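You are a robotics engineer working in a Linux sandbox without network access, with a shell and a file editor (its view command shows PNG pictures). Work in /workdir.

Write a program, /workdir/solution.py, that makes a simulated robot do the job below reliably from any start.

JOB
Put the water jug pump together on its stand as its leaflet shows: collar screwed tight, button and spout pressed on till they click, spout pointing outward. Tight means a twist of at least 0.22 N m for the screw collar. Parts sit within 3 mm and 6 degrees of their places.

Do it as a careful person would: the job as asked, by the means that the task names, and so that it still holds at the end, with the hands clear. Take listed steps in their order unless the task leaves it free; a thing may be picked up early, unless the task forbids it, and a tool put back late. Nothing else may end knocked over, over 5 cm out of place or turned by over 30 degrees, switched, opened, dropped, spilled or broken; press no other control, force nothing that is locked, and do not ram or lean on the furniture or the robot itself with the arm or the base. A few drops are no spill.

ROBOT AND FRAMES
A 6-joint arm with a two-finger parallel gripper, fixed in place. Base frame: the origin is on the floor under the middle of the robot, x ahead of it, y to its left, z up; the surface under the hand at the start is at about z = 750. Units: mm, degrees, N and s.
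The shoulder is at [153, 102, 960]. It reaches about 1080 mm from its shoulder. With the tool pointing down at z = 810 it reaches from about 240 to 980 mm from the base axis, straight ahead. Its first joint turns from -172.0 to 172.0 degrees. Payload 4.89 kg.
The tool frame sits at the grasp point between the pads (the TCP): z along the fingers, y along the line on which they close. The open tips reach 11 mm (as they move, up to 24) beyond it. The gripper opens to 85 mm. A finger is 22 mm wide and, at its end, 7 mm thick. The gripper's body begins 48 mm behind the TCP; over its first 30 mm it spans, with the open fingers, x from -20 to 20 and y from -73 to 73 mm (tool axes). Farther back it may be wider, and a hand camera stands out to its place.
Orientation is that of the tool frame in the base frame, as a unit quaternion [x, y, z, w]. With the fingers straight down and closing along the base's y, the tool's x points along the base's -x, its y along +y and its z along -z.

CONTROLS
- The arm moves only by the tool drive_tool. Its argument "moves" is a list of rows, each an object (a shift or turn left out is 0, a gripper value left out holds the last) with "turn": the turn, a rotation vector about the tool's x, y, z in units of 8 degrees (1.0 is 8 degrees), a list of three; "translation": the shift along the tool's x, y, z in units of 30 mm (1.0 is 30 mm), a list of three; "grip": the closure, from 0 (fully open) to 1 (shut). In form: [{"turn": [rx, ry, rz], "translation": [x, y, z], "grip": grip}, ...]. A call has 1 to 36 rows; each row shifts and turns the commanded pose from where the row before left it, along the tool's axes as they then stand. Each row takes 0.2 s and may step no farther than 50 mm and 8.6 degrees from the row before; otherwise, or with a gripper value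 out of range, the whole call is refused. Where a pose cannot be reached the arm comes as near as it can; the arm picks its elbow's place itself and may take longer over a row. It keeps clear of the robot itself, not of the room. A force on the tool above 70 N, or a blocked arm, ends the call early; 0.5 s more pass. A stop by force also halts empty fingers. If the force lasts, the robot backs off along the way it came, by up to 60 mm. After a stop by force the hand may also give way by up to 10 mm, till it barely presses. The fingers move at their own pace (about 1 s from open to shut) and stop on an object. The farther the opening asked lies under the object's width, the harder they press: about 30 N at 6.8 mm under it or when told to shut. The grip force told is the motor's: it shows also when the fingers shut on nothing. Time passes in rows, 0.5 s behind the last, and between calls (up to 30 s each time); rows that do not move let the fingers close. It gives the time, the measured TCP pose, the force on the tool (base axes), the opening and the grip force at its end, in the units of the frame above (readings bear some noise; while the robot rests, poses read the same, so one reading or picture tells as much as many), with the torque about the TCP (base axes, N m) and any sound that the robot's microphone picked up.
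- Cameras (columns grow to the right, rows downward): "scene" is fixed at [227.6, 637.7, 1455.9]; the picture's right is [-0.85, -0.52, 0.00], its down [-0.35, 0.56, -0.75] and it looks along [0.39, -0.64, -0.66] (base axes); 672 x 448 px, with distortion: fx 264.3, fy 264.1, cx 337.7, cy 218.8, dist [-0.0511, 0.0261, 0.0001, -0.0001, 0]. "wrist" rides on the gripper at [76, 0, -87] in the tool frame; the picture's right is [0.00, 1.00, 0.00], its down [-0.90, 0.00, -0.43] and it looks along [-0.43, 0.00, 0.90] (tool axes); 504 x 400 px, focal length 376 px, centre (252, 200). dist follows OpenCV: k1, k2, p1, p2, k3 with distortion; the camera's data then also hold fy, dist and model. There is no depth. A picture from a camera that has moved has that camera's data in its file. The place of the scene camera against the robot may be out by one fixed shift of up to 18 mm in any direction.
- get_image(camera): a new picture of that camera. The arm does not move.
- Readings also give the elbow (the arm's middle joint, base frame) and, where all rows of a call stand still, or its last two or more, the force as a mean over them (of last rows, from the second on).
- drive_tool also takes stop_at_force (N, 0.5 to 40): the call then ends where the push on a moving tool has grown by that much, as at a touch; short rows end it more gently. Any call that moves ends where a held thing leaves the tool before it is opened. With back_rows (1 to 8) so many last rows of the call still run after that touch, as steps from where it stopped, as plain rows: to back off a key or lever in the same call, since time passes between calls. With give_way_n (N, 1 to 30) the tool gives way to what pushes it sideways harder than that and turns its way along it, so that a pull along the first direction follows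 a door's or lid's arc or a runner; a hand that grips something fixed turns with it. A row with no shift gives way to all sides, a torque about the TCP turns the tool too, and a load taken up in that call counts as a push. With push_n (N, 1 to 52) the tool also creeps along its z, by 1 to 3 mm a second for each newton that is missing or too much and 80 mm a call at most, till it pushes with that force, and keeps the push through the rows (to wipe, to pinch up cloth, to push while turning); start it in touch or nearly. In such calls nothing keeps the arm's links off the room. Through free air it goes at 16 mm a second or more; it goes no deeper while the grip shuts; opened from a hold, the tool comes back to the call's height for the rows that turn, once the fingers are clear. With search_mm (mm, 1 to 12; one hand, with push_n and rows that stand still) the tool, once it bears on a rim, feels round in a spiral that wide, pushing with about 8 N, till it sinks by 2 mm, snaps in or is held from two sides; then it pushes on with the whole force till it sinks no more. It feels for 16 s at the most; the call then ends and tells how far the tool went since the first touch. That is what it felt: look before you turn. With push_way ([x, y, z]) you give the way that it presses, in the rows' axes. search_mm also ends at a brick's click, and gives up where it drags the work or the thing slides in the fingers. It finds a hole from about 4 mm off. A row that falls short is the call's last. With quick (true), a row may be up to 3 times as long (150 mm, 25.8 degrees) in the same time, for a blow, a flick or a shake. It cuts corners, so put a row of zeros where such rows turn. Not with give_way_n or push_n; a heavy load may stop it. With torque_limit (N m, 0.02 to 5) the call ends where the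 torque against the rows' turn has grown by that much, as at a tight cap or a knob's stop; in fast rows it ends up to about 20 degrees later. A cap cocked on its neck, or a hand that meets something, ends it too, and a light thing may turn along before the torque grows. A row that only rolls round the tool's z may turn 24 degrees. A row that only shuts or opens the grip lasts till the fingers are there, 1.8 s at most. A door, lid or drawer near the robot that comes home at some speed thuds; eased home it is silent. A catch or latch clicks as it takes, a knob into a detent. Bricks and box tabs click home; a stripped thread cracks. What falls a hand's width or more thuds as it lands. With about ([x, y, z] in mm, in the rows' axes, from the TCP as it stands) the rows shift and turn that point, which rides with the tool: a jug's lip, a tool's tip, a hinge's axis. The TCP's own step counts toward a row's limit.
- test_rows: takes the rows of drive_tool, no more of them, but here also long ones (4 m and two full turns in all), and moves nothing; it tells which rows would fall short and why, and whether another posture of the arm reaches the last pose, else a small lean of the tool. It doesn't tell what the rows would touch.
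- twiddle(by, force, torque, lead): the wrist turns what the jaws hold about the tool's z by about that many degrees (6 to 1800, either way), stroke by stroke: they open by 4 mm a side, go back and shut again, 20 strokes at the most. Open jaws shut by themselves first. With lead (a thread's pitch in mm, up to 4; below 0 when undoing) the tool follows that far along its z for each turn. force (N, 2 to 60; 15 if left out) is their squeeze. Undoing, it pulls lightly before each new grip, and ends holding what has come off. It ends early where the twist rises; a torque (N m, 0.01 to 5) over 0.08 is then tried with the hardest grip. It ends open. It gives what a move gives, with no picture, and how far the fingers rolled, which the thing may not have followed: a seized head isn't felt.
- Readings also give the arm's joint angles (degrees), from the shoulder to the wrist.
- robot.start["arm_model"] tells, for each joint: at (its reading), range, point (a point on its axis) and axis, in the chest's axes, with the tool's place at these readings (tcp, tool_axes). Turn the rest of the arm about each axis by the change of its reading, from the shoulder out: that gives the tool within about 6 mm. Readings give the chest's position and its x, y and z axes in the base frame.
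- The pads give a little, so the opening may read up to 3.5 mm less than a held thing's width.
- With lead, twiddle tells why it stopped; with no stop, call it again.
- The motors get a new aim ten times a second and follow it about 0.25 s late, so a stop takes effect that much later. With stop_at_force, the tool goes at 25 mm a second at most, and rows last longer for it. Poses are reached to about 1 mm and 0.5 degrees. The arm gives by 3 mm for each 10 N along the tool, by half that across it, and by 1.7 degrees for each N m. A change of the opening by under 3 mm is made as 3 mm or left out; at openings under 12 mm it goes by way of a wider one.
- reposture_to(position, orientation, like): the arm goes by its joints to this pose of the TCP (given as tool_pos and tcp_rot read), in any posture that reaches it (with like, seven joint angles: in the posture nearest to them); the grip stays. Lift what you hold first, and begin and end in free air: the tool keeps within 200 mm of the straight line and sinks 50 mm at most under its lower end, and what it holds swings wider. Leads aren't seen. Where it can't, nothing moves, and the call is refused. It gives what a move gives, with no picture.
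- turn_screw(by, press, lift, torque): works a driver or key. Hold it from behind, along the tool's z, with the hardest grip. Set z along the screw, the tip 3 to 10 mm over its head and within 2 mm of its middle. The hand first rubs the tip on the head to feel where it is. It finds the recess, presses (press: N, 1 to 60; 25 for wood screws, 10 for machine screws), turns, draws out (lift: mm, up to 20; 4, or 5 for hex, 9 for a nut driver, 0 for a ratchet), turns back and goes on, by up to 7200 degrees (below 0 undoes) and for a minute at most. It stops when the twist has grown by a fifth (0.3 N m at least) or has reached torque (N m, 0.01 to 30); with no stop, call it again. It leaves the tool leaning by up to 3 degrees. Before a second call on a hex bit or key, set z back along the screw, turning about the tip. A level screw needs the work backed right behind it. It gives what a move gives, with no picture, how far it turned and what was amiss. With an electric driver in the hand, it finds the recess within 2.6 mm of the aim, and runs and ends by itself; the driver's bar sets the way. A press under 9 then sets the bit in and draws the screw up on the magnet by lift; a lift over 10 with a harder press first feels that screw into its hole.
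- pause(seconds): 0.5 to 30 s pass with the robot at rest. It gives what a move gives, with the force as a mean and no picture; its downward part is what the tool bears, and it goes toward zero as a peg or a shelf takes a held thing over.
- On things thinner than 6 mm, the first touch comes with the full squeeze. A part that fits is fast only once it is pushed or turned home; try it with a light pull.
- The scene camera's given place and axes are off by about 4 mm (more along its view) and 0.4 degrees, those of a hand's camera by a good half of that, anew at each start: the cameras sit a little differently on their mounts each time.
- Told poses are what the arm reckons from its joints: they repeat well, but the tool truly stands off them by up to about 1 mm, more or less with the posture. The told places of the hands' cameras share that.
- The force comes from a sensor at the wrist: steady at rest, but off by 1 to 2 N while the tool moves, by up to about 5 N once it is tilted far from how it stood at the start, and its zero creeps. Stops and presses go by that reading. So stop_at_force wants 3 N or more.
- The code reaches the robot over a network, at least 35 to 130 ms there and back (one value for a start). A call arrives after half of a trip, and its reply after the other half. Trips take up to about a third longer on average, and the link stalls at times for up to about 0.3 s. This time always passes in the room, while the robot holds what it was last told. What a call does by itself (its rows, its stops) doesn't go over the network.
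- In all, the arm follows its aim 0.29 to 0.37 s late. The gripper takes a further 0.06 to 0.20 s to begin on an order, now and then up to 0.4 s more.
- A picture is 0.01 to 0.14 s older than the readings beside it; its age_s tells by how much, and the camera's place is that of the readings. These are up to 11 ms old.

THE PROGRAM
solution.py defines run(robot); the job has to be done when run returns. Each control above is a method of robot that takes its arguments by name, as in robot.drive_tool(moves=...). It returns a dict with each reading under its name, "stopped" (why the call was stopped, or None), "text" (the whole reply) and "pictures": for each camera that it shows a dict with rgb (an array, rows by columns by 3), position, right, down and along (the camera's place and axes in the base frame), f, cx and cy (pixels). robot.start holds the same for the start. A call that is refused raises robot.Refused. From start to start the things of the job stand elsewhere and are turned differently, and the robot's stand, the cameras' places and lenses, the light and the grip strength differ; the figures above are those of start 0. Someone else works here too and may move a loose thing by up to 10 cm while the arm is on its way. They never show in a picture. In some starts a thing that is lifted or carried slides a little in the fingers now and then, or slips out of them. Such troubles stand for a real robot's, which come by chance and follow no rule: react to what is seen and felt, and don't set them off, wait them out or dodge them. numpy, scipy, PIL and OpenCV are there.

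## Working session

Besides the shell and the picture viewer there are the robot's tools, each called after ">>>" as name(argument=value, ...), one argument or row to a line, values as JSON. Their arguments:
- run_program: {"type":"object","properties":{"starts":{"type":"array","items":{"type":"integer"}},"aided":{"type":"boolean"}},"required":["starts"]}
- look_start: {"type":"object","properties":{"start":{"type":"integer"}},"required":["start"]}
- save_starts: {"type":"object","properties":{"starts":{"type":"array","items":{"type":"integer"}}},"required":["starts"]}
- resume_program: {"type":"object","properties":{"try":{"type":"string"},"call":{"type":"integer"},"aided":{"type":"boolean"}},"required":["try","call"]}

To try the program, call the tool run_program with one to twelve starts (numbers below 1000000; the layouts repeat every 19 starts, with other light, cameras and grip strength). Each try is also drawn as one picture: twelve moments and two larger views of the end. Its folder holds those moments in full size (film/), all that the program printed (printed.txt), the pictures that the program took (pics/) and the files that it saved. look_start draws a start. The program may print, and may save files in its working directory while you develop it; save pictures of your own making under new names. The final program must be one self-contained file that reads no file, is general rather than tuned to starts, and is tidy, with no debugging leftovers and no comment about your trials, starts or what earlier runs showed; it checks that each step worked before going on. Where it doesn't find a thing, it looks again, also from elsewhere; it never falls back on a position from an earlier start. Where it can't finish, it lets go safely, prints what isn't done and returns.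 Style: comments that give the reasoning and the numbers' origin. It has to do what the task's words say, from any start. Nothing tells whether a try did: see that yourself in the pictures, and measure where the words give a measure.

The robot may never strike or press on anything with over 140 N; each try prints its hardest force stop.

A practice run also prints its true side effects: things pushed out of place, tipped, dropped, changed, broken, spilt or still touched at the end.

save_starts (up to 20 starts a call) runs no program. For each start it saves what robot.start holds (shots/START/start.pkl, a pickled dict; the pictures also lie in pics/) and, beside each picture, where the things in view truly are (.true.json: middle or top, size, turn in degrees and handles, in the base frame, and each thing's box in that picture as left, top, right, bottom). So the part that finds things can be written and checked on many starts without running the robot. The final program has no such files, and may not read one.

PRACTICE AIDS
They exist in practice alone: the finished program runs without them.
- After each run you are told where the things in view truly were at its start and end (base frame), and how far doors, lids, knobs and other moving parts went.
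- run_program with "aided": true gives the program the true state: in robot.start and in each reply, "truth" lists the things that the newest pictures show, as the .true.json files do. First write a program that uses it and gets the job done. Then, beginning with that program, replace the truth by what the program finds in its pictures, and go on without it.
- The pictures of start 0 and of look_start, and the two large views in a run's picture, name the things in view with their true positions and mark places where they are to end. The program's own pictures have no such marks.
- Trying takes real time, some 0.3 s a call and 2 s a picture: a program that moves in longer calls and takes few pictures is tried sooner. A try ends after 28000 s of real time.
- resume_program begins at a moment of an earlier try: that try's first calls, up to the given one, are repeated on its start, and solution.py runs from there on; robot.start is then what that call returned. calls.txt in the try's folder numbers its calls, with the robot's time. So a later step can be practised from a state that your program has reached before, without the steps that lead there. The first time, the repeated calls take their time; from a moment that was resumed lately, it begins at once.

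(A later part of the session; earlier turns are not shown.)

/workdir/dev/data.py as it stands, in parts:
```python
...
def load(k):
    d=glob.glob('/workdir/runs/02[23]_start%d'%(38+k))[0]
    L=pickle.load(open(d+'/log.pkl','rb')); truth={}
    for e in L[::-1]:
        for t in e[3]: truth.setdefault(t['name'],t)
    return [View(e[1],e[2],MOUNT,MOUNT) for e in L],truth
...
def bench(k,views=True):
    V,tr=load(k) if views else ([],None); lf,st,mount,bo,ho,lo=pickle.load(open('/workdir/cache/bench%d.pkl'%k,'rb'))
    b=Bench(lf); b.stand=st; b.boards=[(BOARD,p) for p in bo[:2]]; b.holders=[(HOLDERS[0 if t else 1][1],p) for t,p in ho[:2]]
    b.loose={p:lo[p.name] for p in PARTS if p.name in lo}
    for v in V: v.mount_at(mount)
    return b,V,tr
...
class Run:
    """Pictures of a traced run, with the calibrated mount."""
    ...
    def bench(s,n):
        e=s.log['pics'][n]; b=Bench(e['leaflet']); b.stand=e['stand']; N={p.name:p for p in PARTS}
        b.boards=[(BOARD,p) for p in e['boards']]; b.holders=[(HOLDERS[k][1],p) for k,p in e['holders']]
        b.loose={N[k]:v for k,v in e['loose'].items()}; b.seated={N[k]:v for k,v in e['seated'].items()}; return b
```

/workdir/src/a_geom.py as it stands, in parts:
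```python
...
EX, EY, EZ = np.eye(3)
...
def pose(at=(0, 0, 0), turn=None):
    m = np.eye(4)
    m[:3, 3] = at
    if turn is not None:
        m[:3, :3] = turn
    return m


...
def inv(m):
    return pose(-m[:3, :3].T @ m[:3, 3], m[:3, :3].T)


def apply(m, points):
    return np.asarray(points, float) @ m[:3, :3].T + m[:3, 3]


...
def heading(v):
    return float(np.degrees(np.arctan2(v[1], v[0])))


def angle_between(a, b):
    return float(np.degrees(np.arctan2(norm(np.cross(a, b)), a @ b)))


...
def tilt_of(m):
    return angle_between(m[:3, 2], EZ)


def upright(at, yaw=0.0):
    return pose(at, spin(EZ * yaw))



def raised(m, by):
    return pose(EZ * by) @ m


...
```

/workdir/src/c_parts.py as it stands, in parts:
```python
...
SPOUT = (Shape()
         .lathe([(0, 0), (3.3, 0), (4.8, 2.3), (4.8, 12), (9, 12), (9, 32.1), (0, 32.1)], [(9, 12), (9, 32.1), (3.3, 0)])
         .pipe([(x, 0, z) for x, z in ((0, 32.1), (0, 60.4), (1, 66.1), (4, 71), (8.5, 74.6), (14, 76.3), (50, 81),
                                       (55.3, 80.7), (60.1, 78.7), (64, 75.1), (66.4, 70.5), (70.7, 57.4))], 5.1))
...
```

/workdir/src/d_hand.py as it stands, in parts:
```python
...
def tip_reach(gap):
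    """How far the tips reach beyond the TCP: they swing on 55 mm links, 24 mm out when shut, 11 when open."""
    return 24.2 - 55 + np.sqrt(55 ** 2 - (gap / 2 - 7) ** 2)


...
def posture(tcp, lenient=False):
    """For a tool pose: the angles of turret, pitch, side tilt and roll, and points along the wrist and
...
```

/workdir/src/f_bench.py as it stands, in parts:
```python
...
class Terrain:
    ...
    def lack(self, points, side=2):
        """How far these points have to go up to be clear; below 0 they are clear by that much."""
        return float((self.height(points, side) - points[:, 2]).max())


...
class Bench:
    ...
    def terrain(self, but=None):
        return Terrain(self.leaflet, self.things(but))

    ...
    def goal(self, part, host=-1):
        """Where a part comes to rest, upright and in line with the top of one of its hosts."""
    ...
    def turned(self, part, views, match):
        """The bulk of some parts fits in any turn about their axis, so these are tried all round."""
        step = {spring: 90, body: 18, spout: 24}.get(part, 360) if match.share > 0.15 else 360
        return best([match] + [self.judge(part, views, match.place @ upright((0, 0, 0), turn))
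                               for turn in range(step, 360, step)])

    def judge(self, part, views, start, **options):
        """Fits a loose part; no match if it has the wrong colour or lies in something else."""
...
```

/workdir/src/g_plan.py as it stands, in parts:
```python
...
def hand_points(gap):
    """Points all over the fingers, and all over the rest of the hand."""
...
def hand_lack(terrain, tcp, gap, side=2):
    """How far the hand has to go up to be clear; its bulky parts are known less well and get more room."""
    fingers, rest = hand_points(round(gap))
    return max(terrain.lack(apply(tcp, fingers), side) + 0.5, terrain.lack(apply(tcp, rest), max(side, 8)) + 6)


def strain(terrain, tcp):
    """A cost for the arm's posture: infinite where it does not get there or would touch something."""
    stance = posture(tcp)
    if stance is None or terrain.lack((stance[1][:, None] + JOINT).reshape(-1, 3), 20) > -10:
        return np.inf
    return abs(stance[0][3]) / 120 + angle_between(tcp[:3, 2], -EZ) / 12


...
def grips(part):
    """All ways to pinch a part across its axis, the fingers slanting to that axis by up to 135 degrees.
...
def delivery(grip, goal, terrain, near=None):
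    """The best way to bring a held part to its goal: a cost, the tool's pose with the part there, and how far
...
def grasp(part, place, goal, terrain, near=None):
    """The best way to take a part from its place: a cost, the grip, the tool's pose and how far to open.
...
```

```bash
cd /workdir && grep -n -A70 "> fit screw collar" runs/032_start72/trace.txt | cut -c1-190 | head -120
```

```text
72: 252  70   57 > fit screw collar
73- 259  72   58   locate screw collar [ 841.4 -134.4  750.2] t1.3 y0 ERR [-0.3 -0.4  0.2] tilt 1/0
74- 267  73   58   take screw collar gap 58.9 force 35 slant 0 pose [-19.  -0.  -0.  20.]
75- 269  74   58   in_fingers [ 0.3  0.1 -0.9] [-0.1  0.5 -0. ] 0.73 ERR [ 0.5 -0.3  1. ] tilt 0/0
76- 270  74   58   drive  False tcp [ 841.3 -133.9  894.8] F [0.7, -1.4, -0.3] T [0.21, 0.12, 0.02] gap 50.5/0.0 stopped in row 4: the held thing left the tool; the commande []
77- 272  74   58   ! line_up screw collar True Trouble('the screw collar slipped out of the fingers')
78- 272  74   58   ! insert screw collar Trouble('the screw collar slipped out of the fingers')
79- 272  74   58 ! fit screw collar Trouble('the screw collar slipped out of the fingers')
80: 272  74   58 > fit screw collar
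81- 285  78   59   locate screw collar [ 867.8 -127.   749.7] t1.2 y0 ERR [ 0.  -0.1 -0.3] tilt 1/0
82- 293  79   59   take screw collar gap 58.9 force 36 slant 0 pose [-18.  -0.   0.  36.]
83- 295  80   59   in_fingers [ 0.5  0.1 -1.2] [-0.   0.5  0. ] 0.75 ERR [-0.1 -0.5  1. ] tilt 1/0
84- 296  80   59   drive  False tcp [ 867.4 -127.3  928.3] F [0.3, -0.8, -0.1] T [0.09, 0.04, 0.04] gap 49.9/0.1 stopped in row 6: the held thing left the tool; the commande []
85- 298  80   59   ! line_up screw collar True Trouble('the screw collar slipped out of the fingers')
86- 298  80   59   ! insert screw collar Trouble('the screw collar slipped out of the fingers')
87- 298  80   59 ! fit screw collar Trouble('the screw collar slipped out of the fingers')
88: 298  80   59 > fit screw collar
89- 311  84   60   locate screw collar [ 853.1 -155.3  749.6] t1.3 y60 ERR [ 0.3 -0.4 -0.4] tilt 1/0
90- 319  85   61   take screw collar gap 58.9 force 35 slant 0 pose [-21.  -0.   0.   5.]
91- 321  86   61   in_fingers [ 0.4  0.1 -1.2] [-0.   0.5  0. ] 0.74 ERR [-0.  -0.7  0.9] tilt 1/0
92- 323  86   61   drive  False tcp [822.2 -58.7 891.9] F [0.2, -1.0, 0.6] T [0.16, 0.04, 0.03] gap 50.5/0.1 stopped in row 5: the held thing left the tool; the commande []
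93- 325  86   61   ! line_up screw collar True Trouble('the screw collar slipped out of the fingers')
94- 325  86   61   ! insert screw collar Trouble('the screw collar slipped out of the fingers')
95- 325  86   61 ! fit screw collar Trouble('the screw collar slipped out of the fingers')
96: 325  86   61 > fit screw collar
97- 338  90   62   locate screw collar [785.5 -51.4 770.6] t179.5 y-180 ERR [ 0.6 -0.4  0.7] tilt 180/180
98- 338  90   62   > drag screw collar
99- 343  90   62     drive 4 False tcp [813.3 -51.3 794. ] F [0.0, 0.0, 1.6] T [0.02, 0.04, 0.03] gap 0.0/24.5 stopped in row 16: the force on the tool changed by as much  []
100- 344  90   62     drive 3 True tcp [823.2 -89.7 793.9] F [0.5, 1.1, 2.3] T [0.07, 0.0, 0.02] gap 0.0/23.6  []
101- 345  90   62   drag screw collar 
102- 345  90   62   ! take screw collar Trouble('the screw collar was hemmed in')
103- 345  90   62 ! fit screw collar Trouble('the screw collar was hemmed in')
104: 345  90   62 > fit screw collar
105- 354  92   62   locate screw collar [787.8 -74.1 771.1] t179.6 y-180 ERR [-0.1 -0.   1.1] tilt 180/180
106- 363  93   63   take screw collar gap 58.0 force 25 slant 135 pose [-28. -31.  35.  43.]
107- 365  94   63   in_fingers [-0.1  0.1 -0.6] [ 0.  -0.2 -0. ] 0.83 ERR [-0.1 -1.5  1.5] tilt 179/180
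108- 365  94   63   insert screw collar False at [197.8 111.   43.5] t179.4 y-82
109- 365  94   63   > set_down 
110- 368  94   65     drive 4 False tcp [488.5 117.8 785.8] F [-0.1, -0.8, -0.3] T [0.07, -0.08, 0.1] gap 58.0/25.1 stopped in row 25: the force on the tool changed by as much  []
111- 370  94   65   set_down  
112- 370  94   65 fit screw collar False
113: 370  94   65 > fit screw collar
114- 379  96   66   locate screw collar [497.6 115.4 779.9] t90.7 y155 ERR [ 0.3  0.3 -0.3] tilt 91/90
115- 387  97   66   take screw collar gap 58.3 force 35 slant 45 pose [-11. -44.  14.  14.]
116- 389  98   66   in_fingers [ 1.2  0.  -1.9] [ 0.1  0.  -0.1] 0.80 ERR [ 0.9 -1.2  2.2] tilt 90/90
117- 393  99   66   in_fingers [ 0.4  0.  -0.2] [ 0.   0.5 -0. ] 0.85 ERR [-1.8 -0.7  0.8] tilt 1/0
118- 395 100   67   in_fingers [ 0.1  0.  -0.3] [-0.  -0.2  0. ] 0.84 ERR [-2.3 -0.1  0.7] tilt 0/1
119- 398 100   67   drive 4 False tcp [700.9 135.3 874.2] F [0.4, 0.7, 0.2] T [-0.03, 0.11, -0.07] gap 58.3/34.5 stopped in row 5: the force on the tool changed by as much a []
120- 400 100   67   drive 4 False tcp [701.5 135.3 874. ] F [0.9, 1.1, 0.8] T [-0.1, 0.18, -0.13] gap 58.3/34.9 stopped in row 8: the force on the tool changed by as much a []
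121- 402 100   67   drive 4 False tcp [701.1 135.6 872.7] F [0.7, 0.6, 0.2] T [0.01, 0.16, -0.04] gap 58.3/34.5 stopped in row 7: the force on the tool changed by as much a []
122- 404 100   67   drive 4 False tcp [701.6 136.3 873.3] F [0.6, 0.0, 0.3] T [0.03, 0.12, 0.0] gap 58.3/34.3 stopped in row 6: the force on the tool changed by as much a []
123- 406 100   67   drive 4 False tcp [701.4 134.6 875. ] F [0.2, 0.3, -0.5] T [0.03, 0.06, 0.0] gap 58.3/34.8 stopped in row 5: the force on the tool changed by as much a []
124- 408 100   67   drive 4 False tcp [701.6 136.  874.8] F [0.3, 0.3, -0.4] T [-0.02, 0.08, -0.04] gap 58.3/34.2 stopped in row 7: the force on the tool changed by as much a []
125- 410 100   67   drive 4 False tcp [702.2 134.7 874.6] F [0.0, 1.0, -0.3] T [-0.03, 0.09, -0.04] gap 58.3/35.3 stopped in row 7: the force on the tool changed by as much a []
126- 412 100   67   drive 4 False tcp [702.6 135.7 874.9] F [-0.2, -0.1, 0.9] T [0.03, 0.06, 0.01] gap 58.3/34.9 stopped in row 7: the force on the tool changed by as much a []
127- 414 100   67   drive 4 False tcp [700.9 135.7 873.1] F [-0.2, 0.7, 1.2] T [-0.03, 0.16, -0.05] gap 58.3/34.1 stopped in row 7: the force on the tool changed by as much a []
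128- 416 100   67   drive 4 False tcp [702.3 136.8 874.4] F [0.1, 0.6, -0.3] T [-0.04, 0.09, -0.04] gap 58.3/34.5 stopped in row 6: the force on the tool changed by as much a []
129- 418 100   67   drive 4 False tcp [700.6 134.8 872.8] F [-0.6, 2.4, 1.2] T [0.07, 0.14, -0.02] gap 58.3/35.0 stopped in row 10: the force on the tool changed by as much  []
130- 420 100   67   drive 4 False tcp [700.5 136.4 873. ] F [1.0, 0.8, 0.6] T [-0.02, 0.12, -0.06] gap 58.3/34.7 stopped in row 7: the force on the tool changed by as much a []
131- 422 100   67   drive 4 False tcp [702.6 134.1 875.2] F [-0.9, 1.5, 0.5] T [0.04, 0.14, 0.0] gap 58.3/34.7 stopped in row 5: the force on the tool changed by as much a []
132- 427 101   67   in_fingers [-0.   0.   0.3] [ 0.1  3.8 -0. ] 0.86 ERR [-2.2 -0.8  0.4] tilt 4/3
133- 429 102   68   in_fingers [-0.2  0.   0.2] [-0.  -0.1  0. ] 0.88 ERR [-1.7 -0.6  0.7] tilt 0/1
134- 431 102   68   drive 4 False tcp [702.6 134.5 878.8] F [0.8, 0.7, -0.2] T [-0.03, 0.13, -0.06] gap 58.3/34.4 stopped in row 36: the force on the tool changed by as much  []
135- 433 102   68   drive 4 False tcp [700.2 135.7 874.9] F [0.1, 0.3, 1.0] T [-0.04, 0.25, -0.05] gap 58.3/35.0 stopped in row 9: the force on the tool changed by as much a []
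136- 435 102   68   drive 4 False tcp [699.9 135.5 874.8] F [0.4, 0.8, 0.6] T [-0.05, 0.13, -0.1] gap 58.3/34.9 stopped in row 7: the force on the tool changed by as much a []
137- 437 102   68   drive 4 False tcp [700.1 136.1 874.4] F [0.8, 1.1, 0.0] T [-0.07, 0.09, -0.13] gap 58.3/34.3 stopped in row 7: the force on the tool changed by as much a []
138- 439 102   68   drive 4 False tcp [699.9 135.  874.7] F [1.0, 0.8, 0.5] T [-0.05, 0.1, -0.08] gap 58.3/34.7 stopped in row 7: the force on the tool changed by as much a []
139- 441 102   68   drive 4 False tcp [700.2 136.2 874.3] F [0.8, 1.0, 0.5] T [-0.06, 0.12, -0.1] gap 58.3/34.8 stopped in row 7: the force on the tool changed by as much a []
140- 443 102   68   drive 4 False tcp [700.2 134.8 874.3] F [1.0, 0.3, 0.9] T [0.03, 0.16, -0.02] gap 58.3/34.4 stopped in row 7: the force on the tool changed by as much a []
141- 445 102   68   drive 4 False tcp [700.8 135.6 874.1] F [0.6, 0.6, 0.4] T [-0.01, 0.1, -0.06] gap 58.3/34.5 stopped in row 7: the force on the tool changed by as much a []
142- 447 102   68   drive 4 False tcp [699.2 135.3 873.5] F [1.2, 0.8, 0.4] T [-0.06, 0.11, -0.08] gap 58.3/34.6 stopped in row 8: the force on the tool changed by as much a []
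143- 449 102   68   drive 4 False tcp [700.6 137.  874.1] F [-0.4, 0.7, -0.4] T [-0.07, 0.06, -0.12] gap 58.3/34.3 stopped in row 5: the force on the tool changed by as much a []
144- 451 102   68   drive 4 False tcp [699.6 134.2 874.2] F [1.9, 0.2, 0.7] T [0.09, 0.19, 0.02] gap 58.3/34.3 stopped in row 7: the force on the tool changed by as much a []
145- 453 102   68   drive 4 False tcp [699.7 136.8 873.9] F [1.5, 1.0, 0.4] T [-0.06, 0.17, -0.1] gap 58.3/34.9 stopped in row 7: the force on the tool changed by as much a []
146- 455 102   68   drive 4 False tcp [700.1 134.3 874.1] F [-0.4, 3.4, 1.3] T [-0.01, 0.27, -0.12] gap 58.3/35.1 stopped in row 6: the force on the tool changed by as much a []
147- 455 102   68   insert screw collar False at [  1.5   1.7 100.1] t0.1 y97
148- 455 102   68   > set_down 
149- 461 102   68   set_down  
150- 461 102   68 fit screw collar False
151: 461 102   68 > fit screw collar
152- 470 104   69   find screw collar 0.00 
153- 475 106   70   find screw collar 0.00 
154- 497 116   71   survey 1 10
155- 504 118   72   locate screw collar [524.  150.7 749.2] t2.4 y-0 ERR [ 0.4 -0.1 -0.8] tilt 2/0
156- 509 119   73   ! take screw collar Trouble('the screw collar is no longer where it was')
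157- 509 119   73 ! fit screw collar Trouble('the screw collar is no longer where it was')
158: 509 119   73 > fit screw collar
159- 518 121   73   find screw collar 0.00 
160- 523 123   74   find screw collar 0.00 
161- 545 133   75   survey 1 10
162- 552 135   76   find screw collar 0.00 
163- 557 137   77   find screw collar 0.00 
164- 578 147   78   survey 3 10
165- 578 147   79   find screw collar 0.00 
166- 599 157   80   survey 4 10
167- 599 157   81   ! locate screw collar Trouble('the screw collar is not in sight')
168- 599 157   81   ! take screw collar Trouble('the screw collar is not in sight')
169- 599 157   81 ! fit screw collar Trouble('the screw collar is not in sight')
170: 599 157   81 > fit screw collar
171- 606 159   81   find screw collar 0.36 [523.7 151.4 769.3] t176.7 y-180
172- 611 161   82   find screw collar 0.00 
173- 633 171   83   survey 1 10
174- 640 173   84   locate screw collar [524.  150.6 749.1] t2.4 y-0 ERR [ 0.3 -0.2 -0.9] tilt 2/0
175- 645 174   84   ! take screw collar Trouble('the screw collar is no longer where it was')
176- 645 174   84 ! fit screw collar Trouble('the screw collar is no longer where it was')
177: 645 174   84 > fit screw collar
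178- 654 176   84   find screw collar 0.00 
179- 659 178   85   find screw collar 0.00 
180- 681 188   86   survey 1 10
181- 688 190   87   find screw collar 0.00 
182- 693 192   87   find screw collar 0.00 
183- 714 202   88   survey 3 10
184- 714 202   89   find screw collar 0.00 
185- 735 212   90   survey 4 10
186- 735 212   91   ! locate screw collar Trouble('the screw collar is not in sight')
187- 735 212   91   ! take screw collar Trouble('the screw collar is not in sight')
188- 735 212   91 ! fit screw collar Trouble('the screw collar is not in sight')
189- 738 212   91 end
```

```bash
cd /workdir && cat > dev/t64.py <<'E'
exec(open('/workdir/dev/data.py').read())
R=Run('032_start64')
for n in (110,114,118,122):
    b=R.bench(n); V=[R(n-1),R(n)]
    P=b.loose.pop(spout); m=b.turned(spout,V,b.judge(spout,V,P)); P=m.place
    print(n,'share %.2f'%m.share,P[:3,3],tilt_of(P),heading(P[:3,2]),'lowest',apply(P,SPOUT.skin)[:,2].min(), 'stand',b.stand[:3,3],heading(b.stand[:3,0]))
    T=b.terrain(); goal=b.goal(spout)
    c,g,tcp,op=grasp(spout,P,goal,T)
    print('  ',c,angle_between(g.held[:3,2],-EZ),g.held[:3,3],delivery(g,goal,T) is not None)
    n_ok=0; L=[]
    for g in grips(spout):
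        tcp=P@inv(g.held)
        if tcp[2,2]<-0.55 and abs(tcp[2,1])<0.45:
            d=delivery(g,goal,T)
            L.append((round(angle_between(g.held[:3,2],-EZ)),round(g.width),bool(posture(tcp)),round(hand_lack(T,tcp,g.width),1),round(hand_lack(T,tcp,g.width+10),1),d and round(d[0],1)))
    print(len(L),[l for l in L if l[-1]][:40])
E
OMP_NUM_THREADS=1 python3 dev/t64.py; python3 - <<'E'
import os
exec(open('/workdir/dev/data.py').read())
for k in (65,14):
    f='/workdir/shots/%d/start.pkl'%k
    if os.path.exists(f):
        st=pickle.load(open(f,'rb')); T=pose(st['tool_pos'],Rotation.from_quat(st['tcp_rot']).as_matrix()); print(k,T[:3,3],posture(T,True)[0],posture(T) is not None,st['joint_angles'] if 'joint_angles' in st else [x for x in st])
print(sorted(int(x) for x in os.listdir('/workdir/shots')))
E
```

```text
110 share 0.76 [993.84 202.37 769.84] 95.89456611631083 178.03313765475974 lowest 757.2955710018495 stand [718.26 342.04 749.91] -36.415474691364174
   37.15217272916968 59.99999999999999 [-13.78  -0.    32.16] False
74 [(45, 18, True, 25.6, 25.6, np.float64(12.1)), (45, 18, True, 9.2, 10.2, np.float64(12.9))]
114 share 0.63 [703.18 187.37 761.61] 95.96825172520049 -179.00799917490954 lowest 748.9892091983328 stand [718.26 342.04 749.91] -36.415474691364174
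   35.66399802439713 90.0 [-24.     0.    20.16] False
74 [(45, 18, True, 26.0, 26.0, np.float64(12.1)), (45, 18, False, 0.8, 1.7, np.float64(12.9))]
118 share 0.65 [688.91 200.32 761.78] 96.02777659546425 179.794329172959 lowest 749.124298209023 stand [718.26 342.04 749.91] -36.415474691364174
   35.708937655291486 90.0 [-24.     0.    20.16] False
74 [(45, 18, True, 26.0, 26.0, np.float64(12.1)), (45, 18, False, 0.6, 1.5, np.float64(12.9))]
122 share 0.63 [674.56 213.86 762.07] 96.01082319885695 179.86890444565972 lowest 749.403951906812 stand [718.26 342.04 749.91] -36.415474691364174
   35.703731324163655 90.0 [-24.     0.    20.16] False
74 [(45, 18, True, 25.7, 25.7, np.float64(12.1)), (45, 18, True, 0.3, 1.3, np.float64(12.9))]
14 [ 335.5  322.1 1054.9] [31.08  0.1  -0.06 31.08] False ['stopped', 'text', 'clock', 'tool_pos', 'tcp_rot', 'wrist_force', 'ft_torque', 'finger_gap', 'gripper_force', 'joint angles', 'elbow', 'chest position', 'chest axes', 'pictures', 'arm_model']
[0, 1, 2, 3, 4, 5, 6, 7, 8, 9, 10, 11, 12, 13, 14, 15, 16, 17, 18]
```

```bash
cd /workdir && cat > dev/t64.py <<'E'
exec(open('/workdir/dev/data.py').read())
R=Run('032_start64')
for n in (122,):
    b=R.bench(n); V=[R(n-1),R(n)]
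    P=b.loose.pop(spout); m=b.turned(spout,V,b.judge(spout,V,P)); P=m.place
    print(P)
    T=b.terrain(); goal=b.goal(spout)
    for g in grips(spout):
        tcp=P@inv(g.held)
        if tcp[2,2]<-0.55 and abs(tcp[2,1])<0.45 and angle_between(g.held[:3,2],-EZ)<70:
            d=delivery(g,goal,T)
            f,r=hand_points(round(g.width)); 
            print(round(angle_between(g.held[:3,2],-EZ)),round(g.width),apply(inv(g.held),EZ*tip_reach(g.width)),'y',tcp[:3,1],'x',tcp[:3,0],posture(tcp,True)[0].round(),bool(posture(tcp)),'%.1f %.1f'%(T.lack(apply(tcp,f)),T.lack(apply(tcp,r),8)),d and round(d[0],1))
E
OMP_NUM_THREADS=1 python3 dev/t64.py
```

```text
[[ -0.    -0.1   -0.99 674.56]
 [ -1.     0.02   0.   213.86]
 [  0.02   0.99  -0.1  762.07]
 [  0.     0.     0.     1.  ]]
45 10 [ 0.    2.12 38.22] y [ 0.    1.   -0.02] x [-0.63 -0.01 -0.78] [ 12.  50. -11.   7.] True -1.4 16.6 None
45 10 [-0.55  2.05 38.22] y [ 0.03  0.96 -0.28] x [-0.63 -0.2  -0.75] [ 19.  48. -26.   1.] True 1.6 22.9 None
45 10 [ 0.    2.12 38.22] y [-0.   -1.    0.02] x [0.63 0.01 0.78] [  12.   50.  -11. -173.] False -1.4 -27.2 None
45 10 [-0.55  2.05 38.22] y [-0.03 -0.96  0.28] x [0.63 0.2  0.75] [  19.   48.  -26. -179.] False 1.6 -21.3 None
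45 10 [-0.55  2.05 45.22] y [ 0.03  0.96 -0.28] x [-0.63 -0.2  -0.75] [ 19.  48. -26.   1.] True 2.3 23.6 None
45 10 [-0.55  2.05 45.22] y [-0.03 -0.96  0.28] x [0.63 0.2  0.75] [  19.   48.  -26. -179.] False 2.3 -20.6 None
60 10 [-0.01  0.03 44.94] y [ 0.03  0.96 -0.28] x [-0.81 -0.14 -0.57] [ 18.  32. -24.   8.] True 2.3 -10.7 None
60 10 [-0.01  0.03 44.94] y [-0.03 -0.96  0.28] x [0.81 0.14 0.57] [  18.   32.  -24. -172.] False 2.3 -47.9 None
45 18 [ 0.55  2.05 16.22] y [-0.02  0.97  0.24] x [-0.63  0.17 -0.76] [ 5. 52.  6. 13.] True -0.2 19.7 12.1
45 18 [ 0.    2.12 16.22] y [ 0.    1.   -0.02] x [-0.63 -0.01 -0.78] [ 12.  50. -10.   7.] True -3.6 14.3 None
45 18 [-0.55  2.05 16.22] y [ 0.03  0.96 -0.28] x [-0.63 -0.2  -0.75] [ 18.  48. -25.   1.] True 0.4 20.6 None
45 18 [-0.   -7.78 26.12] y [ 0.    1.   -0.02] x [-0.63 -0.01 -0.78] [ 12.  50. -10.   7.] True 7.3 25.2 None
45 18 [ 2.01 -7.51 26.12] y [ 0.03  0.96 -0.28] x [-0.63 -0.2  -0.75] [ 18.  48. -25.   1.] True 10.9 31.1 None
45 18 [ 0.55  2.05 16.22] y [ 0.02 -0.97 -0.24] x [ 0.63 -0.17  0.76] [   5.   52.    6. -167.] True -0.2 -24.6 12.9
45 18 [ 0.    2.12 16.22] y [-0.   -1.    0.02] x [0.63 0.01 0.78] [  12.   50.  -10. -173.] False -3.6 -29.5 None
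45 18 [-0.55  2.05 16.22] y [-0.03 -0.96  0.28] x [0.63 0.2  0.75] [  18.   48.  -25. -179.] False 0.4 -23.6 None
45 18 [-0.   -7.78 26.12] y [-0.   -1.    0.02] x [0.63 0.01 0.78] [  12.   50.  -10. -173.] False 7.3 -18.6 None
45 18 [ 2.01 -7.51 26.12] y [-0.03 -0.96  0.28] x [0.63 0.2  0.75] [  18.   48.  -25. -179.] False 10.9 -13.1 None
60 18 [ 0.01  0.03 15.94] y [-0.02  0.97  0.24] x [-0.81  0.12 -0.57] [ 3. 37. 10. 10.] True -0.2 -15.0 None
60 18 [ 0.    0.04 15.94] y [ 0.    1.   -0.02] x [-0.81 -0.01 -0.59] [11. 35. -7.  8.] True -3.6 -21.4 None
60 18 [-0.01  0.03 15.94] y [ 0.03  0.96 -0.28] x [-0.81 -0.14 -0.57] [ 17.  32. -24.   7.] True 0.4 -13.7 None
60 18 [-1.8  -6.73 28.06] y [-0.02  0.97  0.24] x [-0.81  0.12 -0.57] [ 4. 37. 10. 10.] True 7.8 -7.0 None
60 18 [-0.   -6.96 28.06] y [ 0.    1.   -0.02] x [-0.81 -0.01 -0.59] [11. 35. -7.  8.] True 4.6 -13.2 None
60 18 [ 1.8  -6.73 28.06] y [ 0.03  0.96 -0.28] x [-0.81 -0.14 -0.57] [ 17.  32. -24.   7.] True 8.3 -5.7 None
60 18 [ 0.01  0.03 15.94] y [ 0.02 -0.97 -0.24] x [ 0.81 -0.12  0.57] [   3.   37.   10. -170.] False -0.2 -52.3 None
60 18 [ 0.    0.04 15.94] y [-0.   -1.    0.02] x [0.81 0.01 0.59] [  11.   35.   -7. -172.] False -3.6 -57.9 None
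60 18 [-0.01  0.03 15.94] y [-0.03 -0.96  0.28] x [0.81 0.14 0.57] [  17.   32.  -24. -173.] False 0.4 -50.9 None
60 18 [-1.8  -6.73 28.06] y [ 0.02 -0.97 -0.24] x [ 0.81 -0.12  0.57] [   4.   37.   10. -170.] False 7.8 -44.2 None
60 18 [-0.   -6.96 28.06] y [-0.   -1.    0.02] x [0.81 0.01 0.59] [  11.   35.   -7. -172.] False 4.6 -49.6 None
60 18 [ 1.8  -6.73 28.06] y [-0.03 -0.96  0.28] x [0.81 0.14 0.57] [  17.   32.  -24. -173.] False 8.3 -43.0 None
```

```bash
cd /workdir && cat > dev/t64.py <<'E'
exec(open('/workdir/dev/data.py').read())
R=Run('032_start64')
for n in (122,):
    b=R.bench(n); V=[R(n-1),R(n)]
    P=b.loose.pop(spout); m=b.turned(spout,V,b.judge(spout,V,P)); P=m.place
    T=b.terrain(); goal=b.goal(spout)
    for g in grips(spout):
        tcp=P@inv(g.held)
        if tcp[2,2]<-0.55 and abs(tcp[2,1])<0.1 and angle_between(g.held[:3,2],-EZ)<70 and T.lack(apply(tcp,hand_points(round(g.width))[0]))<0:
            print(round(angle_between(g.held[:3,2],-EZ)),round(g.width),'x',tcp[:3,0])
            for yaw in range(-135,136,15):
                t=goal@upright((0,0,0),yaw)@inv(g.held)
                print('    ',yaw,posture(t,True)[0].round(),bool(posture(t)),'%.0f'%max(hand_lack(T,t,g.width+m) for m in (0,8)),[round(strain(T,raised(t,u)),1) for u in (0,120)])
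E
OMP_NUM_THREADS=1 python3 dev/t64.py | sed 's/np.float64//g' | head -130
```

```text
45 10 x [-0.63 -0.01 -0.78]
     -135 [ -1. -10.  44.  76.] True -20 [(4.4), (4.4)]
     -120 [ -0. -22.  40.  58.] True -20 [(4.2), (4.2)]
     -105 [  1. -31.  34.  43.] True -20 [(4.1), (4.1)]
     -90 [  4. -37.  27.  31.] False -20 [inf, inf]
     -75 [  6. -42.  19.  20.] False -20 [inf, inf]
     -60 [  9. -44.  11.  11.] False -22 [inf, inf]
     -45 [ 12. -45.   3.   3.] False -20 [inf, inf]
     -30 [ 15. -45.  -6.  -6.] False -20 [inf, inf]
     -15 [ 18. -43. -14. -15.] False -20 [inf, inf]
     0 [ 21. -40. -22. -24.] False -1 [inf, inf]
     15 [ 23. -35. -30. -36.] False 29 [inf, inf]
     30 [ 25. -28. -37. -49.] True 44 [(4.2), inf]
     45 [ 27. -17. -42. -65.] True 44 [(4.3), (4.3)]
     60 [ 27.  -4. -45. -85.] False 41 [inf, inf]
     75 [  27.   11.  -44. -106.] True 40 [(4.6), (4.6)]
     90 [  26.   25.  -39. -127.] True 40 [(4.8), (4.8)]
     105 [  23.   35.  -30. -145.] True 40 [(5.0), (5.0)]
     120 [  19.   42.  -18. -161.] True 41 [(5.1), (5.1)]
     135 [  15.   45.   -4. -176.] False 44 [inf, inf]
45 10 x [0.63 0.01 0.78]
     -135 [  -1.  -10.   44. -104.] True -20 [(4.6), (4.6)]
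     -120 [  -0.  -22.   40. -122.] True -20 [(4.8), (4.8)]
     -105 [   1.  -31.   34. -137.] True -20 [(4.9), (4.9)]
     -90 [   4.  -37.   27. -149.] False -20 [inf, inf]
     -75 [   6.  -42.   19. -160.] False -20 [inf, inf]
     -60 [   9.  -44.   11. -169.] False -22 [inf, inf]
     -45 [  12.  -45.    3. -177.] False 9 [inf, inf]
     -30 [ 15. -45.  -6. 174.] False 42 [inf, inf]
     -15 [ 18. -43. -14. 165.] False 53 [inf, inf]
     0 [ 21. -40. -22. 156.] False 53 [inf, inf]
     15 [ 23. -35. -30. 144.] False 38 [inf, inf]
     30 [ 25. -28. -37. 131.] True 44 [(4.8), inf]
     45 [ 27. -17. -42. 115.] True 44 [(4.7), (4.7)]
     60 [ 27.  -4. -45.  95.] False 41 [inf, inf]
     75 [ 27.  11. -44.  74.] True 40 [(4.4), (4.4)]
     90 [ 26.  25. -39.  53.] True 40 [(4.2), (4.2)]
     105 [ 23.  35. -30.  35.] True 40 [(4.0), (4.0)]
     120 [ 19.  42. -18.  19.] True 41 [(3.9), (3.9)]
     135 [15. 45. -4.  4.] True 44 [(3.8), (3.8)]
45 18 x [-0.63 -0.01 -0.78]
     -135 [ -1. -10.  44.  76.] True -1 [(4.4), (4.4)]
     -120 [ -0. -22.  40.  58.] True -1 [(4.2), (4.2)]
     -105 [  1. -31.  34.  43.] True -1 [(4.1), (4.1)]
     -90 [  4. -37.  27.  31.] True -2 [(4.0), inf]
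     -75 [  6. -42.  19.  20.] False -1 [inf, inf]
     -60 [  9. -44.  11.  11.] False -1 [inf, inf]
     -45 [ 12. -45.   3.   3.] False -2 [inf, inf]
     -30 [ 15. -45.  -6.  -6.] False -2 [inf, inf]
     -15 [ 18. -43. -14. -15.] False -2 [inf, inf]
     0 [ 21. -40. -22. -24.] False 36 [inf, inf]
     15 [ 23. -35. -30. -36.] False 62 [inf, inf]
     30 [ 25. -28. -37. -49.] True 66 [(4.2), inf]
     45 [ 27. -17. -42. -65.] True 66 [(4.3), (4.3)]
     60 [ 27.  -4. -45. -85.] False 63 [inf, inf]
     75 [  27.   11.  -44. -106.] True 62 [(4.6), (4.6)]
     90 [  26.   25.  -39. -127.] True 62 [(4.8), (4.8)]
     105 [  23.   35.  -30. -145.] True 62 [(5.0), (5.0)]
     120 [  19.   42.  -18. -161.] True 63 [(5.1), (5.1)]
     135 [  15.   45.   -4. -176.] False 66 [inf, inf]
45 18 x [0.63 0.01 0.78]
     -135 [  -1.  -10.   44. -104.] True -1 [(4.6), (4.6)]
     -120 [  -0.  -22.   40. -122.] True -1 [(4.8), (4.8)]
     -105 [   1.  -31.   34. -137.] True -1 [(4.9), (4.9)]
     -90 [   4.  -37.   27. -149.] True -2 [(5.0), inf]
     -75 [   6.  -42.   19. -160.] False -1 [inf, inf]
     -60 [   9.  -44.   11. -169.] False -1 [inf, inf]
     -45 [  12.  -45.    3. -177.] False 31 [inf, inf]
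     -30 [ 15. -45.  -6. 174.] False 64 [inf, inf]
     -15 [ 18. -43. -14. 165.] False 75 [inf, inf]
     0 [ 21. -40. -22. 156.] False 75 [inf, inf]
     15 [ 23. -35. -30. 144.] False 62 [inf, inf]
     30 [ 25. -28. -37. 131.] True 66 [(4.8), inf]
     45 [ 27. -17. -42. 115.] True 66 [(4.7), (4.7)]
     60 [ 27.  -4. -45.  95.] False 63 [inf, inf]
     75 [ 27.  11. -44.  74.] True 62 [(4.4), (4.4)]
     90 [ 26.  25. -39.  53.] True 62 [(4.2), (4.2)]
     105 [ 23.  35. -30.  35.] True 62 [(4.0), (4.0)]
     120 [ 19.  42. -18.  19.] True 63 [(3.9), (3.9)]
     135 [15. 45. -4.  4.] True 66 [(3.8), (3.8)]
60 18 x [-0.81 -0.01 -0.59]
     -135 [ -4. -21.  58.  65.] True 4 [(5.5), (5.5)]
     -120 [ -3. -38.  51.  45.] True 4 [(5.4), (5.4)]
     -105 [ -1. -48.  42.  31.] True 4 [(5.3), inf]
     -90 [  2. -54.  33.  22.] False 4 [inf, inf]
     -75 [  5. -57.  23.  14.] False 4 [inf, inf]
     -60 [  9. -59.  13.   8.] False 4 [inf, inf]
     -45 [ 12. -60.   3.   2.] False 39 [inf, inf]
     -30 [ 16. -60.  -7.  -4.] False 67 [inf, inf]
     -15 [ 19. -59. -17. -10.] False 67 [inf, inf]
     0 [ 22. -56. -27. -17.] False 72 [inf, inf]
     15 [ 25. -51. -37. -25.] False 67 [inf, inf]
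     30 [ 27. -44. -46. -37.] False 74 [inf, inf]
     45 [ 29. -31. -54. -53.] False 75 [inf, inf]
     60 [ 30. -11. -59. -77.] False 74 [inf, inf]
     75 [  30.   14.  -59. -107.] False 73 [inf, inf]
     90 [  29.   36.  -52. -133.] False 73 [inf, inf]
     105 [  26.   50.  -39. -152.] True 73 [(6.3), (6.3)]
     120 [  21.   57.  -24. -165.] True 74 [(6.4), (6.4)]
     135 [  15.   60.   -6. -177.] False 75 [inf, inf]
60 18 x [0.81 0.01 0.59]
     -135 [  -4.  -21.   58. -115.] True 4 [(6.0), (6.0)]
     -120 [  -3.  -38.   51. -135.] True 4 [(6.1), (6.1)]
     -105 [  -1.  -48.   42. -149.] True 4 [(6.2), inf]
     -90 [   2.  -54.   33. -158.] False 4 [inf, inf]
     -75 [   5.  -57.   23. -166.] False 4 [inf, inf]
     -60 [   9.  -59.   13. -172.] False 19 [inf, inf]
     -45 [  12.  -60.    3. -178.] False 82 [inf, inf]
     -30 [ 16. -60.  -7. 176.] False 115 [inf, inf]
     -15 [ 19. -59. -17. 170.] False 126 [inf, inf]
     0 [ 22. -56. -27. 163.] False 126 [inf, inf]
     15 [ 25. -51. -37. 155.] False 111 [inf, inf]
     30 [ 27. -44. -46. 143.] False 76 [inf, inf]
     45 [ 29. -31. -54. 127.] False 75 [inf, inf]
     60 [ 30. -11. -59. 103.] False 74 [inf, inf]
     75 [ 30.  14. -59.  73.] False 73 [inf, inf]
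     90 [ 29.  36. -52.  47.] False 73 [inf, inf]
     105 [ 26.  50. -39.  28.] True 73 [(5.2), (5.2)]
     120 [ 21.  57. -24.  15.] True 74 [(5.1), (5.1)]
     135 [15. 60. -6.  3.] True 75 [(5.0), (5.0)]
```

```bash
cd /workdir && for k in 63 66 67 68 69 70 71 73 75; do echo "== $k"; ls runs/032_start$k | tr '\n' ' '; grep -E "(insert|inspect|in_fingers|take) .*" runs/032_start$k/trace.txt | tail -7 | cut -c1-150; python3 - <<E
import pickle
L=pickle.load(open('runs/032_start$k/log.pkl','rb')); e=L['pics'][max(L['pics'])]; t=e['truth']
print({n:t[n].get('turn') for n in t if any(w in n for w in ('spout','body','stand'))})
E
done 2>&1 | head -120
```

```text
== 63
calls.txt film film.png log.pkl pics printed.txt solution.py trace.txt  351  84   62   inspect press button 0.7 [  1.7   0.5 148.7] t0.0 y14 ERR [-0.2  0.8 -0.8] tilt 0/0
 376  88   64   take pump spout gap 10.5 force 23 slant 0 pose [-26.  -1.   2.  65.]
 378  89   64   in_fingers [-0.  -0.1 -1.4] [ 0.  -0.   0.2] 0.47 ERR [ 0.2 -0.  -0.3] tilt 2/2
 381  90   65   in_fingers [-0.   0.1 -0.4] [ 0.   0.  -0.2] 0.47 ERR [ 0.5  0.6 -0.4] tilt 0/0
 383  91   65   in_fingers [ 0.   0.2 -0.2] [ 0.   0.  -0.3] 0.55 ERR [0.2 0.3 0.4] tilt 0/0
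 385  91   65   insert pump spout True at [65.   0.6 71.5] t0.4 y0
 396  93   66   inspect pump spout -2.0 [64.3  0.6 68.3] t0.0 y-1 ERR [ 0.7  0.2 -3. ] tilt 0/0
{'pump stand': None, 'pump body': None, 'pump spout': None, 'spout board': None}
== 66
calls.txt film film.png log.pkl pics printed.txt solution.py trace.txt  431  93   59   inspect press button 1.6 [ -1.4   1.1 149.6] t0.0 y132 ERR [-0.3 -0.2  0. ] tilt 0/0
 458  97   61   take pump spout gap 10.3 force 21 slant 0 pose [-30.  -1.   2.  61.]
 460  98   62   in_fingers [ 0.   0.7 -2.1] [-0.1 -0.  -1.1] 0.48 ERR [0.9 0.5 0.3] tilt 2/2
 463  99   62   in_fingers [ 0.   1.  -0.4] [ 0.   0.  -1.6] 0.55 ERR [ 1.1 -0.5  0.5] tilt 0/1
 465 100   62   in_fingers [0.  0.3 0.1] [-0.   0.  -0.5] 0.56 ERR [ 2.4 -0.9  0.6] tilt 0/1
 467 100   62   insert pump spout True at [63.6  0.8 72.5] t0.3 y0
 478 102   63   inspect pump spout -1.7 [64.4 -0.1 68.6] t0.0 y-4 ERR [ 0.  -0.2 -2.7] tilt 0/0
{'pump stand': None, 'pump body': None, 'pump spout': None, 'spout board': None}
== 67
calls.txt film film.png log.pkl pics printed.txt solution.py trace.txt  376  91   55   inspect press button 1.1 [ -0.    1.1 149.1] t0.0 y76 ERR [ 0.8 -0.4 -0.5] tilt 0/0
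 402  95   58   take pump spout gap 10.4 force 33 slant 0 pose [19. -1.  2. 64.]
 404  96   58   in_fingers [ 0.  -1.3 -0.4] [0.2 0.  2. ] 0.54 ERR [ 0.4 -1.3 -2.1] tilt 3/2
 407  97   58   in_fingers [ 0.  -0.1 -0.3] [0.2 0.  0.2] 0.61 ERR [ 0.5 -1.5 -1.9] tilt 0/1
 409  98   59   in_fingers [ 0.  -0.   0.3] [0.1 0.  0. ] 0.66 ERR [ 0.3 -1.7 -2.1] tilt 0/1
 411  98   59   insert pump spout True at [64.8  1.2 71.6] t0.3 y-0
 425 100   60   inspect pump spout -1.8 [64.3  1.2 68.5] t0.0 y3 ERR [ 1.  -0.4 -2.9] tilt 0/0
{'pump stand': None, 'pump body': None, 'pump spout': None, 'spout board': None}
== 68
calls.txt film film.png log.pkl pics printed.txt solution.py trace.txt  352  84   55   inspect press button 0.9 [ -0.7   2.1 148.9] t0.0 y142 ERR [-0.2  0.4 -0.7] tilt 0/0
 378  88   58   take pump spout gap 10.5 force 27 slant 0 pose [-35.  -1.   2.  57.]
 380  89   58   in_fingers [ 0.  -0.6 -1.3] [0.  0.  0.9] 0.61 ERR [-0.1 -0.2 -1.3] tilt 2/2
 383  90   58   in_fingers [-0.  -0.  -0.6] [0. 0. 0.] 0.54 ERR [-0.   0.  -0.7] tilt 0/1
 385  91   59   in_fingers [-0.   0.   0.5] [-0.1  0.  -0.1] 0.61 ERR [-0.7 -0.1 -1.3] tilt 0/1
 387  91   59   insert pump spout True at [65.   1.5 71.9] t0.3 y-0
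 400  93   60   inspect pump spout -1.6 [64.8  1.4 68.7] t0.0 y1 ERR [-0.  -0.1 -2.7] tilt 0/0
{'pump stand': None, 'pump body': None, 'pump spout': None, 'spout board': None}
== 69
calls.txt film film.png log.pkl pics printed.txt solution.py trace.txt  398  98   54   inspect press button 1.2 [ -0.4   1.4 149.2] t0.0 y120 ERR [ 0.2 -0.5 -0.5] tilt 0/0
 423 102   57   take pump spout gap 10.5 force 29 slant 0 pose [-35.  -1.   2.  56.]
 425 103   57   in_fingers [ 0.  -1.4 -0.8] [ 0.2 -0.   2.1] 0.53 ERR [-1.4  0.3 -1.9] tilt 2/2
 428 104   57   in_fingers [ 0.  -0.6 -0.8] [ 0.1 -0.   0.9] 0.50 ERR [-2.1  0.  -0.6] tilt 0/0
 430 105   58   in_fingers [ 0.  -0.1 -0. ] [0.1 0.  0.1] 0.59 ERR [-2.  -0.  -0.8] tilt 0/1
 432 105   58   insert pump spout True at [64.6  1.3 71.7] t0.2 y0
 444 107   59   inspect pump spout -2.7 [64.3  1.5 67.6] t0.0 y3 ERR [ 0.   0.4 -3.8] tilt 0/0
{'pump stand': None, 'pump body': None, 'pump spout': None, 'spout board': None}
== 70
calls.txt film film.png log.pkl pics printed.txt solution.py trace.txt  404  94   63   inspect press button 0.9 [  0.3   1.8 148.9] t0.0 y99 ERR [-0.5  0.1 -0.6] tilt 0/0
 430  98   65   take pump spout gap 10.4 force 31 slant 0 pose [-28.  -1.   2.  62.]
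 432  99   65   in_fingers [ 0.   0.9 -0.9] [-0.2  0.  -1.3] 0.64 ERR [ 0.2 -0.5 -1.4] tilt 3/2
 435 100   66   in_fingers [-0.  -0.1 -0.3] [0.  0.  0.3] 0.51 ERR [-0.2 -0.5 -0.8] tilt 1/1
 437 101   66   in_fingers [0.  0.2 0.3] [-0.  -0.  -0.4] 0.59 ERR [-0.4 -0.4 -1.9] tilt 0/1
 439 101   66   insert pump spout True at [64.6  0.2 71.7] t0.2 y0
 454 103   67   inspect pump spout -1.4 [65.3 -0.8 68.9] t0.0 y-2 ERR [-0.6  0.5 -2.5] tilt 0/0
{'pump stand': None, 'pump body': None, 'pump spout': None, 'spout board': None}
== 71
calls.txt film film.png log.pkl pics printed.txt solution.py trace.txt  351  84   54   inspect press button 1.2 [ -0.6   1.2 149.2] t0.0 y127 ERR [ 0.  -0.8 -0.5] tilt 0/0
 376  88   57   take pump spout gap 10.5 force 30 slant 0 pose [-28.  -1.   2.  62.]
 378  89   57   in_fingers [ 0.  -0.9 -1.2] [ 0.1 -0.   1.4] 0.55 ERR [-0.  -0.6 -1.6] tilt 2/2
 381  90   57   in_fingers [ 0.  -0.1  1.7] [0.1 0.  0. ] 0.57 ERR [-1.2 -0.5 -1. ] tilt 0/3
 383  91   58   in_fingers [-0.   0.   0.5] [ 0.1 -0.  -0.1] 0.64 ERR [-0.5  0.1 -1.7] tilt 0/3
 385  91   58   insert pump spout True at [65.8  1.2 66.7] t0.4 y0
 396  93   59   inspect pump spout -1.9 [64.4 -0.9 68.4] t0.0 y-2 ERR [ 0.  -0.3 -3. ] tilt 0/0
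{'pump stand': None, 'pump body': None, 'pump spout': None, 'spout board': None}
== 73
calls.txt film film.png log.pkl pics printed.txt solution.py trace.txt  505 110   68   inspect press button 1.2 [ -1.5   1.4 149.2] t0.0 y75 ERR [-0.3 -0.3 -0.4] tilt 0/0
 531 114   71   take pump spout gap 10.3 force 25 slant 0 pose [-39.  -1.   2.  50.]
 533 115   71   in_fingers [ 0.  -0.7 -1.5] [ 0.1 -0.   1.1] 0.51 ERR [-0.1 -0.5 -1.4] tilt 2/2
 536 116   71   in_fingers [ 0.  -0.5 -1. ] [0.1 0.  0.8] 0.44 ERR [-0.7 -0.8 -0.9] tilt 0/0
 538 117   71   in_fingers [-0.   0.1  0.7] [-0.   0.  -0.1] 0.57 ERR [ 0.1 -0.9 -1.3] tilt 0/0
 540 117   71   insert pump spout True at [64.4  1.  70.8] t0.1 y-1
 551 119   72   inspect pump spout -1.2 [64.7 -0.9 69.1] t0.0 y-3 ERR [-0.2 -0.2 -2.3] tilt 0/0
{'pump stand': None, 'pump body': None, 'pump spout': None, 'spout board': None}
== 75
calls.txt film film.png log.pkl pics printed.txt solution.py trace.txt  364  84   58   inspect press button 1.1 [  0.2   1.  149.1] t0.0 y137 ERR [ 1.   0.8 -0.5] tilt 0/0
 391  88   60   take pump spout gap 10.5 force 27 slant 0 pose [-28.  -1.   2.  62.]
 393  89   61   in_fingers [-0.  -0.1 -2.7] [ 0.  -0.   0.2] 0.55 ERR [ 1.3  0.3 -0.9] tilt 3/2
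 396  90   61   in_fingers [-0.   0.  -0.7] [-0.  0. -0.] 0.61 ERR [ 0.5  0.2 -0.5] tilt 0/1
 398  91   61   in_fingers [-0.   0.2  0.5] [-0.   0.  -0.3] 0.55 ERR [ 1.4  0.1 -0.7] tilt 0/1
 400  91   61   insert pump spout True at [65.2  0.7 72.2] t0.2 y0
 414  93   62   inspect pump spout -1.8 [64.8  0.1 68.5] t0.0 y-2 ERR [ 0.9  0.8 -2.9] tilt 0/0
{'pump stand': None, 'pump body': None, 'pump spout': None, 'spout board': None}
```

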